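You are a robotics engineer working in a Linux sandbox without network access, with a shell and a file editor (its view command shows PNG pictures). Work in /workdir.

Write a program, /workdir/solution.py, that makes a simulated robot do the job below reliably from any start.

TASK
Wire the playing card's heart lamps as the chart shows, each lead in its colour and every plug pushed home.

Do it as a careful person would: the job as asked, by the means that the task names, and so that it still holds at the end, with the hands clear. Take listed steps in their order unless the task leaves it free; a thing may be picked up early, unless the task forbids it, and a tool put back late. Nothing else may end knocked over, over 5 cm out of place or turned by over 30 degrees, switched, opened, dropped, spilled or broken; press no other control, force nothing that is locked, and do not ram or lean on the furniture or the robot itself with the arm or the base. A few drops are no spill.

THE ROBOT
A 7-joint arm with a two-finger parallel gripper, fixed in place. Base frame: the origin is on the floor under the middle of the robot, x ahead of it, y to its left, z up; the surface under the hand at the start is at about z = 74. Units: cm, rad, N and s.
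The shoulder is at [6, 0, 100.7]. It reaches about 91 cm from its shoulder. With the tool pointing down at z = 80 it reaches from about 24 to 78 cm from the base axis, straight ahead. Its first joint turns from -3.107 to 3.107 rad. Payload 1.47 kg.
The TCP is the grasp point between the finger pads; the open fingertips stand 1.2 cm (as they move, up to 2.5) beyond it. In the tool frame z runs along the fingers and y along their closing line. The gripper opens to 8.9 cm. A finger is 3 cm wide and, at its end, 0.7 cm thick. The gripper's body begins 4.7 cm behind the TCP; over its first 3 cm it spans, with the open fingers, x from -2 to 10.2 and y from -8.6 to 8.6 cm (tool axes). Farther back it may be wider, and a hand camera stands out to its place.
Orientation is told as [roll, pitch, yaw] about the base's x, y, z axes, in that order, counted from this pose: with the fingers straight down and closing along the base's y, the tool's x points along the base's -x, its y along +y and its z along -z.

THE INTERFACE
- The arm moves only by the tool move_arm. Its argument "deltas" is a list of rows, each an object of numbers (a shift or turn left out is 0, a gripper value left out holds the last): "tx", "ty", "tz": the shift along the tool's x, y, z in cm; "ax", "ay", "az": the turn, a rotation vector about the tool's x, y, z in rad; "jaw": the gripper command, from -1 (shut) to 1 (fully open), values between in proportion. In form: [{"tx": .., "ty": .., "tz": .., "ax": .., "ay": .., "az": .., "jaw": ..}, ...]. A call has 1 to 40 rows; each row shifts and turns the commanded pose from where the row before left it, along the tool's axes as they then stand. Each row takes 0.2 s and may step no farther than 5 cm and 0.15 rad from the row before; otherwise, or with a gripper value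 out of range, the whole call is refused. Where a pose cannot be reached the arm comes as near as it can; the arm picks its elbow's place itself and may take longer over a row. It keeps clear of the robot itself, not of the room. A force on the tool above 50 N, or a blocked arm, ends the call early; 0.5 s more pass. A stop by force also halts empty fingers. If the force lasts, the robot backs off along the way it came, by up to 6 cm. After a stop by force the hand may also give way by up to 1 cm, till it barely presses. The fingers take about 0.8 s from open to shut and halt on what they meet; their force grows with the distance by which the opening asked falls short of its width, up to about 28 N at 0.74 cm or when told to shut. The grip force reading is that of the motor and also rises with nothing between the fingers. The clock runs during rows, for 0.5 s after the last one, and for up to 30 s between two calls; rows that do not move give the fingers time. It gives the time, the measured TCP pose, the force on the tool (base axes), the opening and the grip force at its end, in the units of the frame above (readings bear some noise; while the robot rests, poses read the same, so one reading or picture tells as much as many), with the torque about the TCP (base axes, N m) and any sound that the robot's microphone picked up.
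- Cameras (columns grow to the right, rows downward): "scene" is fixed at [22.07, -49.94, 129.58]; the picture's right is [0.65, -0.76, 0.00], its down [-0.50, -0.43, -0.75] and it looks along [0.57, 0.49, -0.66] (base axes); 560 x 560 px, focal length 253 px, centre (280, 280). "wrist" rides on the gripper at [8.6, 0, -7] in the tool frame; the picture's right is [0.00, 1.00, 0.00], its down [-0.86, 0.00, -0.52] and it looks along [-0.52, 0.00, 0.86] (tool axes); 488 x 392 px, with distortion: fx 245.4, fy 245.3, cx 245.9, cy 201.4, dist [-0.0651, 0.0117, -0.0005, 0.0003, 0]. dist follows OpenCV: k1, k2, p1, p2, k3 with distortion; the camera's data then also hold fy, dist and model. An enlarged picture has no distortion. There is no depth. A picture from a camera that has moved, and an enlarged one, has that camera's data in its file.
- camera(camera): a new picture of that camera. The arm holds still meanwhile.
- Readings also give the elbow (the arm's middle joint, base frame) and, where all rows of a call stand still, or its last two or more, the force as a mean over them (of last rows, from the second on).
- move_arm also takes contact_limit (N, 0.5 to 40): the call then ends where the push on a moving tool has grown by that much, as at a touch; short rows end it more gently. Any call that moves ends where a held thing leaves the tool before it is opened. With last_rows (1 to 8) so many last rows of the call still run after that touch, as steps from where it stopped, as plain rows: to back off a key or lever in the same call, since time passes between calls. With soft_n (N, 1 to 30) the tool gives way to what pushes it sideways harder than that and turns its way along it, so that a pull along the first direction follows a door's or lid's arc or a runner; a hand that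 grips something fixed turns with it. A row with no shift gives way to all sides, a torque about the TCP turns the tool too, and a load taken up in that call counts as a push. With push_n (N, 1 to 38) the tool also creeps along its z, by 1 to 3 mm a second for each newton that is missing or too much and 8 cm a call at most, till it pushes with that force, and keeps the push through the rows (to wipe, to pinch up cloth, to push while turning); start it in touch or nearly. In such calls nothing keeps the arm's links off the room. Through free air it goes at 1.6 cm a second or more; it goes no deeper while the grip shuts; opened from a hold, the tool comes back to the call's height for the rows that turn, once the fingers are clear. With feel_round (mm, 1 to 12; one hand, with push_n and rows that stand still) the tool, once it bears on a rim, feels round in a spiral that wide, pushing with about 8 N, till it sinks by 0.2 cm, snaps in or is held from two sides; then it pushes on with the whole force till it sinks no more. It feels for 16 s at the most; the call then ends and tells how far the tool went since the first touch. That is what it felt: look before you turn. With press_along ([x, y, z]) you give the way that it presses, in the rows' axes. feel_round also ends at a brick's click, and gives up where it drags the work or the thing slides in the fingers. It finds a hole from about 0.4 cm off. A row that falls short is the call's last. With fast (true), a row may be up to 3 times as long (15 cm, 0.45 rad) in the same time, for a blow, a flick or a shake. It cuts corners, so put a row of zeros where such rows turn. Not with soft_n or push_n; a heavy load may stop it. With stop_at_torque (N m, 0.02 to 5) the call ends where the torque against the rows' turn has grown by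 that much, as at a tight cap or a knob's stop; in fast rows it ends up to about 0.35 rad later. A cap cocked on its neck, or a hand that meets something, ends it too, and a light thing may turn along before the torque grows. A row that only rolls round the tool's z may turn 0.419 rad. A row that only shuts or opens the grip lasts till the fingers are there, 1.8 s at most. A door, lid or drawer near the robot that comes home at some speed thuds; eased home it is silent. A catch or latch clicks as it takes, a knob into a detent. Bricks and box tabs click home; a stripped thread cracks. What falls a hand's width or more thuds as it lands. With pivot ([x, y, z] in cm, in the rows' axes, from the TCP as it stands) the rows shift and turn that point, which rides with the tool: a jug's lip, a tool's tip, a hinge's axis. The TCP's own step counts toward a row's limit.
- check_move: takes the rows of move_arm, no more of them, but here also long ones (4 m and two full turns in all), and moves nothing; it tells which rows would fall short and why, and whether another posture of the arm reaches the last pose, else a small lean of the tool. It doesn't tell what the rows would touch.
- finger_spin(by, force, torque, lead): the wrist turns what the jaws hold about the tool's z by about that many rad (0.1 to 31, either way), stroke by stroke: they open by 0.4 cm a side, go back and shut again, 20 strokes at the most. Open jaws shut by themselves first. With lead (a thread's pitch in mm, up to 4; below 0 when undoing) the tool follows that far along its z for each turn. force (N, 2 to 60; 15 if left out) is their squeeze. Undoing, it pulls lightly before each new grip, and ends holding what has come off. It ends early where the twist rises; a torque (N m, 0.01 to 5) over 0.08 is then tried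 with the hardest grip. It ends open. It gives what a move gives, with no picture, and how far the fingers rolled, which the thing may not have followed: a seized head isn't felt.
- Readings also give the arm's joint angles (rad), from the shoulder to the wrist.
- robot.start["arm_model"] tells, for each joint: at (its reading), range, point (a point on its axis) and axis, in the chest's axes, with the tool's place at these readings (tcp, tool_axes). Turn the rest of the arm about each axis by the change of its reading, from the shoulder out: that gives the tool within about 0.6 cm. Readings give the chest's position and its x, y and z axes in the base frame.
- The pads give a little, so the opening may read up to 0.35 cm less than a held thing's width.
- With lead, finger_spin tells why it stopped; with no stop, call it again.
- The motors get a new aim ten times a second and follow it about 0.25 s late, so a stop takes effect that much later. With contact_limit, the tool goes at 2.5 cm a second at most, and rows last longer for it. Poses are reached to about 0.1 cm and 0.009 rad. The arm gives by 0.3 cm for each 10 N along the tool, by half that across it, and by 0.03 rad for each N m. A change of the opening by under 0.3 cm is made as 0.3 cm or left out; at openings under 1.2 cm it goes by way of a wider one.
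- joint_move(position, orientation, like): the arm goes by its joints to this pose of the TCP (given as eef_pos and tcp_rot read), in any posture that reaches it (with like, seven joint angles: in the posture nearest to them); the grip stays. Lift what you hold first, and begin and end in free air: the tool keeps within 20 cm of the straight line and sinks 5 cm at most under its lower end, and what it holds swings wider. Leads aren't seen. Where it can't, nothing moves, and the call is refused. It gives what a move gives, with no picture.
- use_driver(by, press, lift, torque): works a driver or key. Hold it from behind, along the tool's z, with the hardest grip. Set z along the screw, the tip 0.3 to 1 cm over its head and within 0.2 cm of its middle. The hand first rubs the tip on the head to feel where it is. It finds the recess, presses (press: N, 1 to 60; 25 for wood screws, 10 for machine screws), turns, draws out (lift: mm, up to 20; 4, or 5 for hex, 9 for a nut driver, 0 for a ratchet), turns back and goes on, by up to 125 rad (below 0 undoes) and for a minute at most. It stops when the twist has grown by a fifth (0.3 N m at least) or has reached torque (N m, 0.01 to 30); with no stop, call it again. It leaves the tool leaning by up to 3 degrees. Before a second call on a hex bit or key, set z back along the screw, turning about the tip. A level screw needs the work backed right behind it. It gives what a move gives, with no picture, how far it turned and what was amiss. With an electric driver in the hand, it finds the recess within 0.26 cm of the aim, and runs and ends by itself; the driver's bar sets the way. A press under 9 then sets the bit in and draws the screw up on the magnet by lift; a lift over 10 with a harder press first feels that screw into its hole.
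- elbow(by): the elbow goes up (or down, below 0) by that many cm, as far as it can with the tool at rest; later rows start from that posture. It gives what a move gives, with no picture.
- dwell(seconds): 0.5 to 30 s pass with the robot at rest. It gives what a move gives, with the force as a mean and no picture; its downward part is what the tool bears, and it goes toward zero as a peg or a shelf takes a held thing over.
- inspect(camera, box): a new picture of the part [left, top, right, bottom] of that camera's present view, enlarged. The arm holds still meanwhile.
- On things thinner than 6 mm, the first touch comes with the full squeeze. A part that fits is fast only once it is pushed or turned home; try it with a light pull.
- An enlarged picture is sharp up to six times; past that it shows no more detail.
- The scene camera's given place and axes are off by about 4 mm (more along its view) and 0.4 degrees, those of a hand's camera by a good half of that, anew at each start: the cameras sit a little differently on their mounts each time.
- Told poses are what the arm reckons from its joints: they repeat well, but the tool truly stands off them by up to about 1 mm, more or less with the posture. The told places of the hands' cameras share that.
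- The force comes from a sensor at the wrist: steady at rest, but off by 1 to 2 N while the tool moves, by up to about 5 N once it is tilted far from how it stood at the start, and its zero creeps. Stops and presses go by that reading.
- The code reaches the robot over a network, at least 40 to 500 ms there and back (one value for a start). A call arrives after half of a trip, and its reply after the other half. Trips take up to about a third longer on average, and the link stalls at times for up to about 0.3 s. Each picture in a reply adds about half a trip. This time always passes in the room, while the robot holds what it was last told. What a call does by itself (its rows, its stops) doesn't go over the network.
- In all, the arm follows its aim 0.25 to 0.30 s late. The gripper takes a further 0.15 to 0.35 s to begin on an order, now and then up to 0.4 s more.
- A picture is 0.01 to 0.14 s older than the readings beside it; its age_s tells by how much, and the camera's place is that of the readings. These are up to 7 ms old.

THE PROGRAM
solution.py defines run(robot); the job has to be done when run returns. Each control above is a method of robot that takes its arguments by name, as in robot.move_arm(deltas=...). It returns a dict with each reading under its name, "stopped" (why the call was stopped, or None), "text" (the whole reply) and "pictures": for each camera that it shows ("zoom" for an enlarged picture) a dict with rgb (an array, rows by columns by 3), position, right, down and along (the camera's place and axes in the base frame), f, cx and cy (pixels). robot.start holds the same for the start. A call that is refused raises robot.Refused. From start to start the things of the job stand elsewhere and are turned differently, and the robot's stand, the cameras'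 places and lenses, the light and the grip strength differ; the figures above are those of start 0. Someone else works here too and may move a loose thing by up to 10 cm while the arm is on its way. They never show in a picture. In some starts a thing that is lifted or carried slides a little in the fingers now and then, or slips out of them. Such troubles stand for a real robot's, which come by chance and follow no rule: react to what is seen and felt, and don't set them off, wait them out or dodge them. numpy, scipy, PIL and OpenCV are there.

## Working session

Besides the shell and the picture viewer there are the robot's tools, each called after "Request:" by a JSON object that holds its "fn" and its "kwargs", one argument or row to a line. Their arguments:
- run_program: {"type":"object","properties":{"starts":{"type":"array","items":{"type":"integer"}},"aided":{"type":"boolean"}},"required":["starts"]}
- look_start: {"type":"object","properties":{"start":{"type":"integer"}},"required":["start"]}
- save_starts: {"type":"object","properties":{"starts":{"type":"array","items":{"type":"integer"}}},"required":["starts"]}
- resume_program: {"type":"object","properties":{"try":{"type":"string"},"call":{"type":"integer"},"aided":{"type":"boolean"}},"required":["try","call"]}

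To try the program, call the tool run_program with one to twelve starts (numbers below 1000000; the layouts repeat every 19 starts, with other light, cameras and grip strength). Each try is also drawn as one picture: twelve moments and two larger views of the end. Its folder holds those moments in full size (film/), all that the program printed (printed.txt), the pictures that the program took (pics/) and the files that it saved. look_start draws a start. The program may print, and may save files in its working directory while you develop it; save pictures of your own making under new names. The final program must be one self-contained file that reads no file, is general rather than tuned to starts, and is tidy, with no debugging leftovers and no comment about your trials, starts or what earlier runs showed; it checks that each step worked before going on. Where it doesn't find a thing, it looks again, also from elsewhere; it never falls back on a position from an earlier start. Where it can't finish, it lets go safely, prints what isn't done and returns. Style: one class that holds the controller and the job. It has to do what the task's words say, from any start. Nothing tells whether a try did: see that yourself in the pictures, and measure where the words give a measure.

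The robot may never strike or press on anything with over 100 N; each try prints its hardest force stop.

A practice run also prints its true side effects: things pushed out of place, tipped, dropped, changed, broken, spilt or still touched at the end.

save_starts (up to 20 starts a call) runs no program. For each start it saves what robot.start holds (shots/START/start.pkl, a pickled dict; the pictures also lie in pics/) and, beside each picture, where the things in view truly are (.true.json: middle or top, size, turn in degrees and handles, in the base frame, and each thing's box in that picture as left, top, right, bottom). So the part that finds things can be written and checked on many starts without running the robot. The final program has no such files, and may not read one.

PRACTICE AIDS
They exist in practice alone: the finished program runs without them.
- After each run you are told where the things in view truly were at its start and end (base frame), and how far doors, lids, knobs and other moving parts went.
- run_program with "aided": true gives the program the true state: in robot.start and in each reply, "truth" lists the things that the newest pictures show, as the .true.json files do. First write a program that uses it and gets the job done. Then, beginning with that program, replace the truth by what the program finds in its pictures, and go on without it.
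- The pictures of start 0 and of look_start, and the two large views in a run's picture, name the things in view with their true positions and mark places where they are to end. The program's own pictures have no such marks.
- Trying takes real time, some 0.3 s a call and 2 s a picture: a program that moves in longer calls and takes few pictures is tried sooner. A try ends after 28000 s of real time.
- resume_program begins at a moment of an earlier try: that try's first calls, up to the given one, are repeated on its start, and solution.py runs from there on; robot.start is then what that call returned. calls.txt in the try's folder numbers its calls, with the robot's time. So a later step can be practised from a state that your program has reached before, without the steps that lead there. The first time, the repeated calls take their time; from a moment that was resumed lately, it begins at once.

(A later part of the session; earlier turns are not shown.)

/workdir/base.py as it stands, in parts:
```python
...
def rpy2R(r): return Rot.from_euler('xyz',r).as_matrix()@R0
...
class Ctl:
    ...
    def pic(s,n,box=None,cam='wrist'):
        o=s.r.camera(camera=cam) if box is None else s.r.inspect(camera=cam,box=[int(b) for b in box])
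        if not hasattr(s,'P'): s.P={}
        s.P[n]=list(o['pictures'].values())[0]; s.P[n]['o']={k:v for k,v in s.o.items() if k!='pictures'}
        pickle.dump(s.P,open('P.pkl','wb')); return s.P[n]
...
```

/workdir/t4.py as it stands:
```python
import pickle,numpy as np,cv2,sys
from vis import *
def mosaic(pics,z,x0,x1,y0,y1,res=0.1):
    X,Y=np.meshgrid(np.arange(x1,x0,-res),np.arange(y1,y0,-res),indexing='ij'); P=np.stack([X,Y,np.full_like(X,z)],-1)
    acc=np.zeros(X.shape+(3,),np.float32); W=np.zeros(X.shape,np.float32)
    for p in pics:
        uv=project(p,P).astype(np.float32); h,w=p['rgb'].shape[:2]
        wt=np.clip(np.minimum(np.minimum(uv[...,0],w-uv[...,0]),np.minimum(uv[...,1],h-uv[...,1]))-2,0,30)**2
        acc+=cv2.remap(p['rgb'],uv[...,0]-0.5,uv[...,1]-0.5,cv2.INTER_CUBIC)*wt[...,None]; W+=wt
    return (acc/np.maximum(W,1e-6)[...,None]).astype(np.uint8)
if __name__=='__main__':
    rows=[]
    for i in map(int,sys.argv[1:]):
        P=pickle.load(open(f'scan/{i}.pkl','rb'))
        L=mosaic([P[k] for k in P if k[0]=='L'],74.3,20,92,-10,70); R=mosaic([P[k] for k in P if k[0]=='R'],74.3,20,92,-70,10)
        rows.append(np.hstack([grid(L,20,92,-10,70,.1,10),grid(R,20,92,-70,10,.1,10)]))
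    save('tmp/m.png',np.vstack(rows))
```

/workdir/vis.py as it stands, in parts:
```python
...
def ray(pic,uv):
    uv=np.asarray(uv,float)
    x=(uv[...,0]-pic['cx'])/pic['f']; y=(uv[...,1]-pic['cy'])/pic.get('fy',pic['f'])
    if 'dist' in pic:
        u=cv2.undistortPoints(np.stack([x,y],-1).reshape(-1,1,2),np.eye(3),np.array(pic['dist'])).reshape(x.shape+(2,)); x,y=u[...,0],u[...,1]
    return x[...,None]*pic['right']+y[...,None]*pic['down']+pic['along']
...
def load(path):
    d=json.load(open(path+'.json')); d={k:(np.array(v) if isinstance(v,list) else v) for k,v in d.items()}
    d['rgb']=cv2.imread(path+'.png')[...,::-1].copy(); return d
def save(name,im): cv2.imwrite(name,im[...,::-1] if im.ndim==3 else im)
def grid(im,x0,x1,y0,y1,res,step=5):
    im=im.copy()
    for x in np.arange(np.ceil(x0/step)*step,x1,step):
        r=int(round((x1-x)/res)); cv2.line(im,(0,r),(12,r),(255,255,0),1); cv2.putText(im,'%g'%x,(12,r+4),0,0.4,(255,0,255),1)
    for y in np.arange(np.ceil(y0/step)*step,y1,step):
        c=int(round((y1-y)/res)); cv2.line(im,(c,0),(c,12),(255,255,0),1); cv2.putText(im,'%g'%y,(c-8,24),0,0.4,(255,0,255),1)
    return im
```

View /workdir/tmp/m.png

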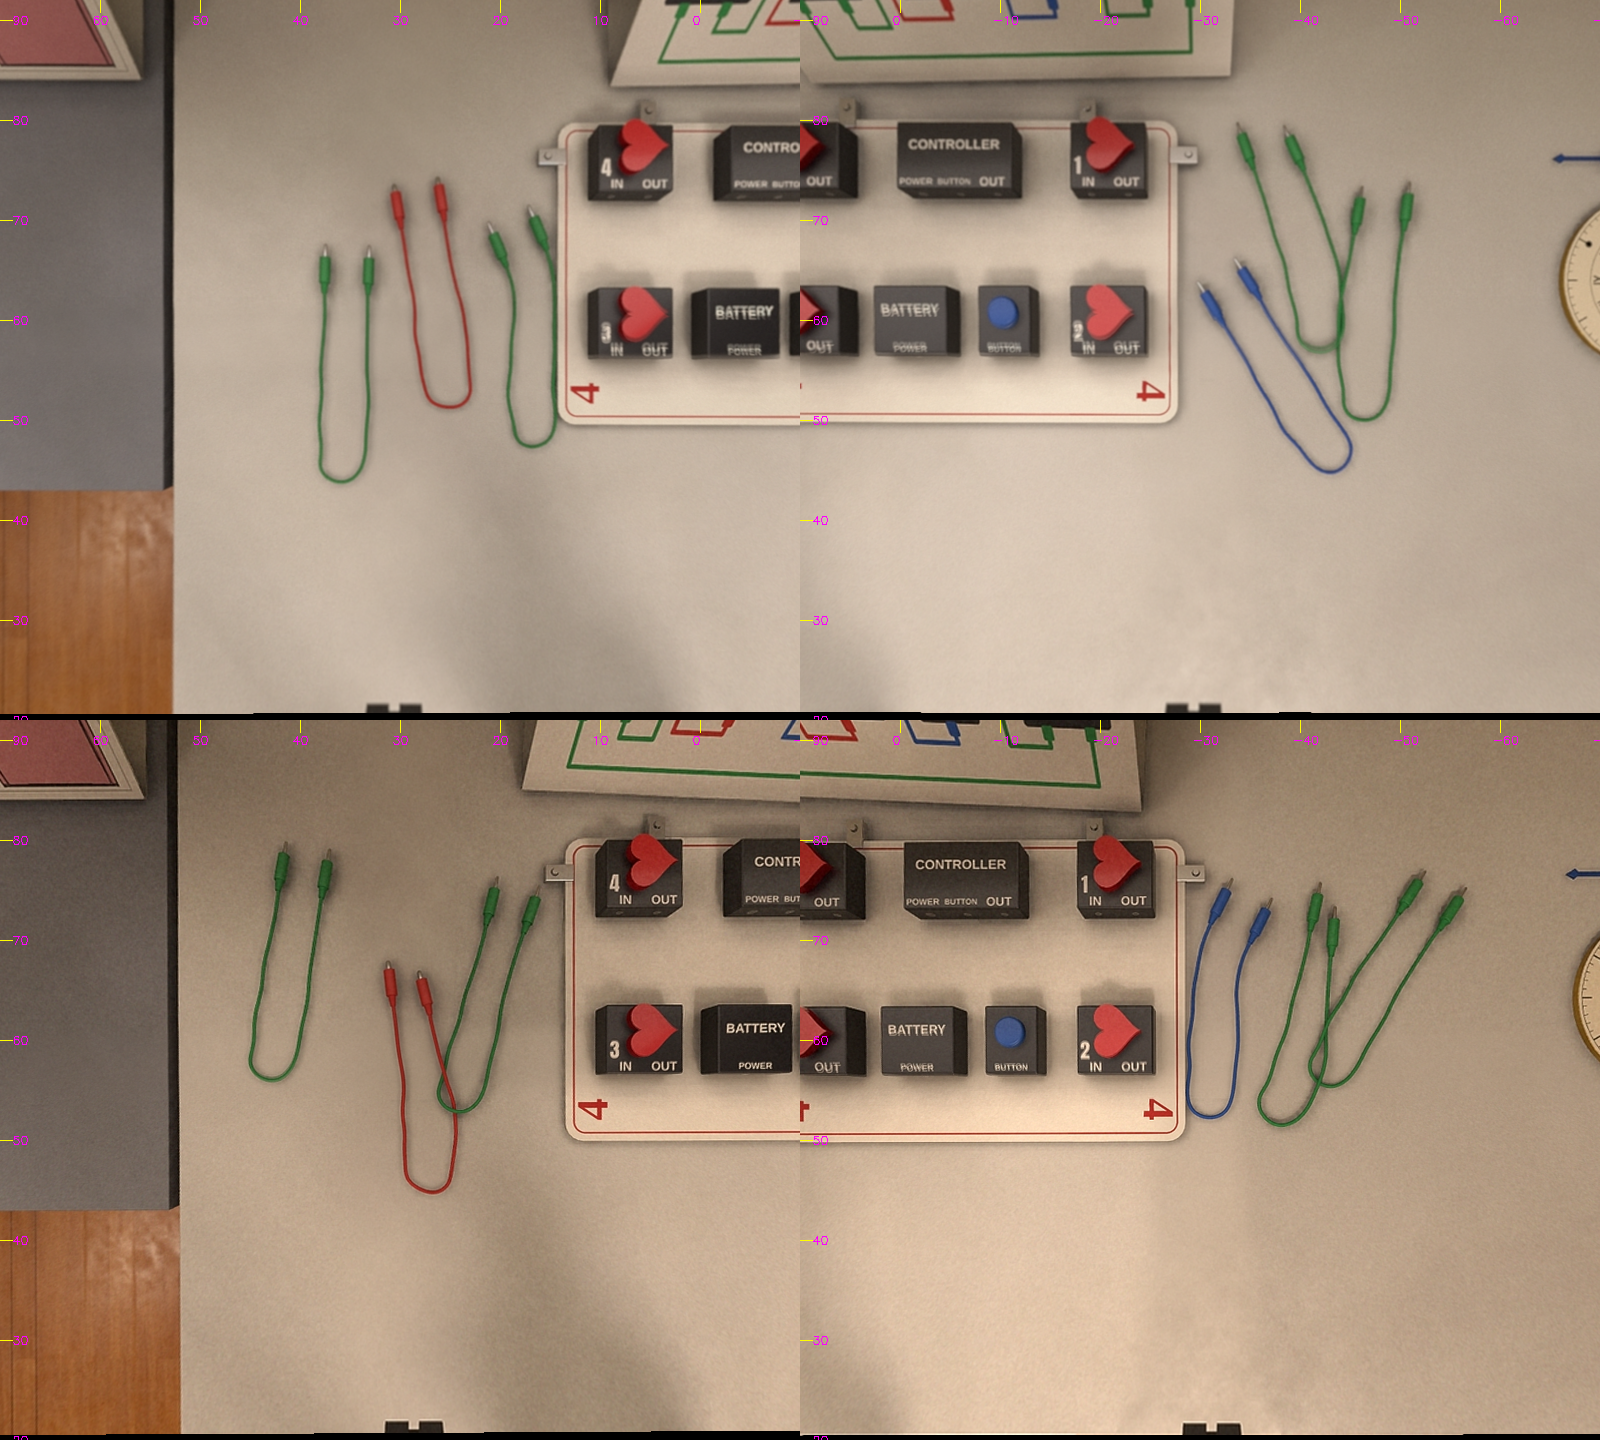

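```bash
cd /workdir && python3 - <<'EOF'
import pickle,numpy as np,cv2
from vis import *
ims=[]
for i in (0,1,5,7,9,12):
    P=pickle.load(open(f'scan/{i}.pkl','rb')); ims.append((255*(P['fing']['rgb']/255.)**0.7).astype(np.uint8)); print(P['fing']['o']['opening'],{k:v for k,v in P['fing'].items() if k in('f','cx','cy','age_s')},[P['fing0'][k] for k in ('f','cx','cy')])
save('tmp/m.png',np.vstack([np.hstack(ims[i:i+3]) for i in range(0,6,3)]))
EOF
```

```text
4.0 {'f': 578.6, 'cx': 243.8, 'cy': 27.8, 'age_s': 0.039} [245.4, 245.9, 201.4]
3.99 {'f': 578.6, 'cx': 243.8, 'cy': 27.8, 'age_s': 0.042} [245.4, 245.9, 201.4]
4.03 {'f': 578.6, 'cx': 243.8, 'cy': 27.8, 'age_s': 0.031} [245.4, 245.9, 201.4]
4.01 {'f': 578.6, 'cx': 243.8, 'cy': 27.8, 'age_s': 0.029} [245.4, 245.9, 201.4]
4.04 {'f': 578.6, 'cx': 243.8, 'cy': 27.8, 'age_s': 0.037} [245.4, 245.9, 201.4]
4.0 {'f': 578.6, 'cx': 243.8, 'cy': 27.8, 'age_s': 0.109} [245.4, 245.9, 201.4]
```

View /workdir/tmp/m.png

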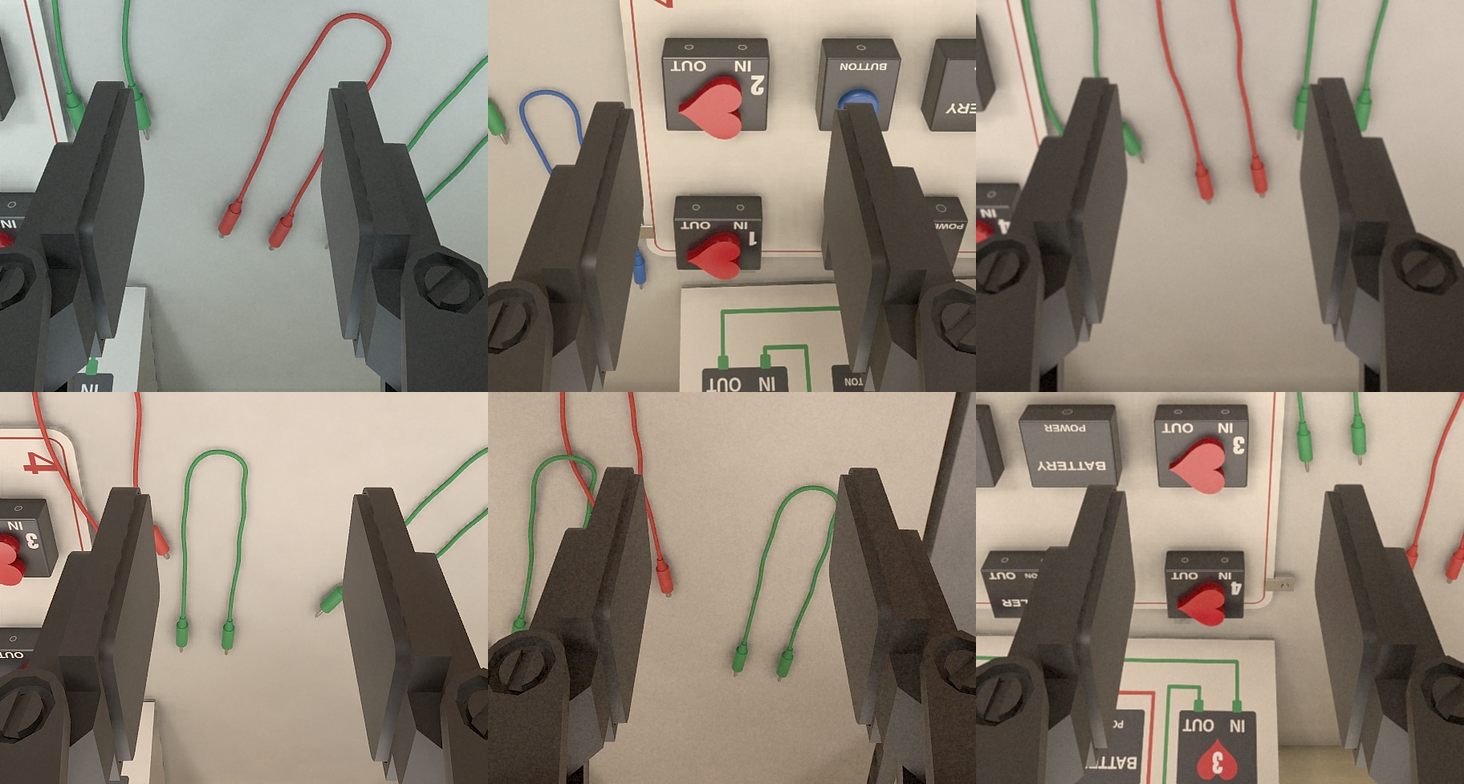

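```bash
cd /workdir && cat > t5.py <<'EOF'
import pickle,numpy as np,cv2
from vis import *
from base import *
from t4 import mosaic
from scipy import ndimage as ni
def corners(pic):
    g=cv2.GaussianBlur(pic['rgb'].max(2).astype(np.float32),(0,0),1.0); out=[]
    dark=np.median(np.r_[g[215:230,60:80].ravel(),g[215:230,400:420].ravel()]); light=np.median(g[20:60])
    m=cv2.morphologyEx((g<(dark+light)/2).astype(np.uint8),cv2.MORPH_OPEN,np.ones((5,13),np.uint8))
    lab,n=ni.label(m)
    for s,u in((-1,70),(1,410)):
        b=lab==lab[222,u]; v=np.nonzero(b.any(1))[0][0]; us=np.nonzero(b[v+6])[0]
        if not 55<v<125 or np.ptp(us)>50: return None
        um=int(us.mean()); pr=-np.gradient(g[v-6:v+7,um-6:um+7].mean(1)).clip(max=0); pr=pr**2; vt=v-6+(pr@np.arange(13))/pr.sum()+.5
        ue=us[0] if s<0 else us[-1]; pr=np.gradient(g[v+4:v+9,ue-5:ue+6].mean(0))**2; ut=ue-5+(pr@np.arange(11))/pr.sum()+.5
        out.append((ut-s*(v+6.5-vt)*0.33,vt))
    return np.array(out)
E=[]
for i in range(19):
    P=pickle.load(open(f'scan/{i}.pkl','rb')); p=P['fing']; o=p['o']; R=rpy2R(o['tcp_rot']); C=R.T@(p['position']-np.array(o['eef_pos']))
    c=corners(p)
    if c is None: print(i,np.round(C,2),'none'); continue
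    r=ray(p,c)@R; r/=(r@(R.T@p['along']))[:,None]; W=o['opening']+1.4; t=W/(r[1,1]-r[0,1]); mid=C+t*r.mean(0)
    print(i,np.round(C,2),np.round(R.T@p['along'],3),np.round(mid,2),np.round(c[1,1]-c[0,1],1)); E.append(mid)
E=np.array(E); print(E.mean(0),E.std(0))
EOF
python3 t5.py; python3 - <<'EOF'
import pickle,numpy as np,cv2
from vis import *
from t4 import mosaic
P=pickle.load(open('scan/0.pkl','rb'))
a=mosaic([P[k] for k in P if k.startswith('C0.63')],77.6,54,82,-26,20,0.04)
P=pickle.load(open('scan/7.pkl','rb'))
b=mosaic([P[k] for k in P if k.startswith('C0.63')],77.6,54,82,-20,26,0.04)
save('tmp/m.png',np.vstack([grid(a,54,82,-26,20,.04,2),grid(b,54,82,-20,26,.04,2)]))
EOF
```

```text
0 [ 8.53 -0.02 -6.99] [-0.518 -0.002  0.855] [ 1.61 -0.3   2.35] 0.0
1 [ 8.59 -0.08 -6.98] none
2 [ 8.61  0.04 -6.99] none
3 [ 8.55  0.08 -7.02] none
4 [ 8.62 -0.03 -6.97] [-0.516  0.     0.857] [ 1.66 -0.12  2.72] -0.7
5 [ 8.5   0.07 -7.  ] [-0.518 -0.001  0.855] [ 1.38 -0.09  2.75] 0.2
6 [ 8.64 -0.03 -7.  ] none
7 [ 8.58  0.03 -6.99] [-0.517  0.     0.856] [1.71 0.19 1.88] 0.2
8 [ 8.53 -0.06 -6.98] none
9 [ 8.59 -0.08 -6.97] none
10 [ 8.57  0.05 -7.  ] none
11 [ 8.52  0.03 -6.99] [-0.517 -0.001  0.856] [ 1.82 -0.03  2.16] 0.0
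12 [ 8.64  0.01 -6.98] [-0.518  0.001  0.856] [1.65 0.12 2.1 ] -0.6
13 [ 8.49 -0.06 -7.02] [-0.517 -0.001  0.856] [1.54 0.09 2.33] 0.6
14 [ 8.6   0.08 -6.98] none
15 [ 8.53  0.02 -6.98] none
16 [ 8.59  0.06 -7.02] [-0.516  0.001  0.856] [1.49 0.19 2.34] -0.3
17 [ 8.51 -0.05 -6.98] none
18 [ 8.61  0.06 -6.99] none
[1.60754924 0.0047165  2.32860159] [0.12740197 0.16196908 0.27635805]
```

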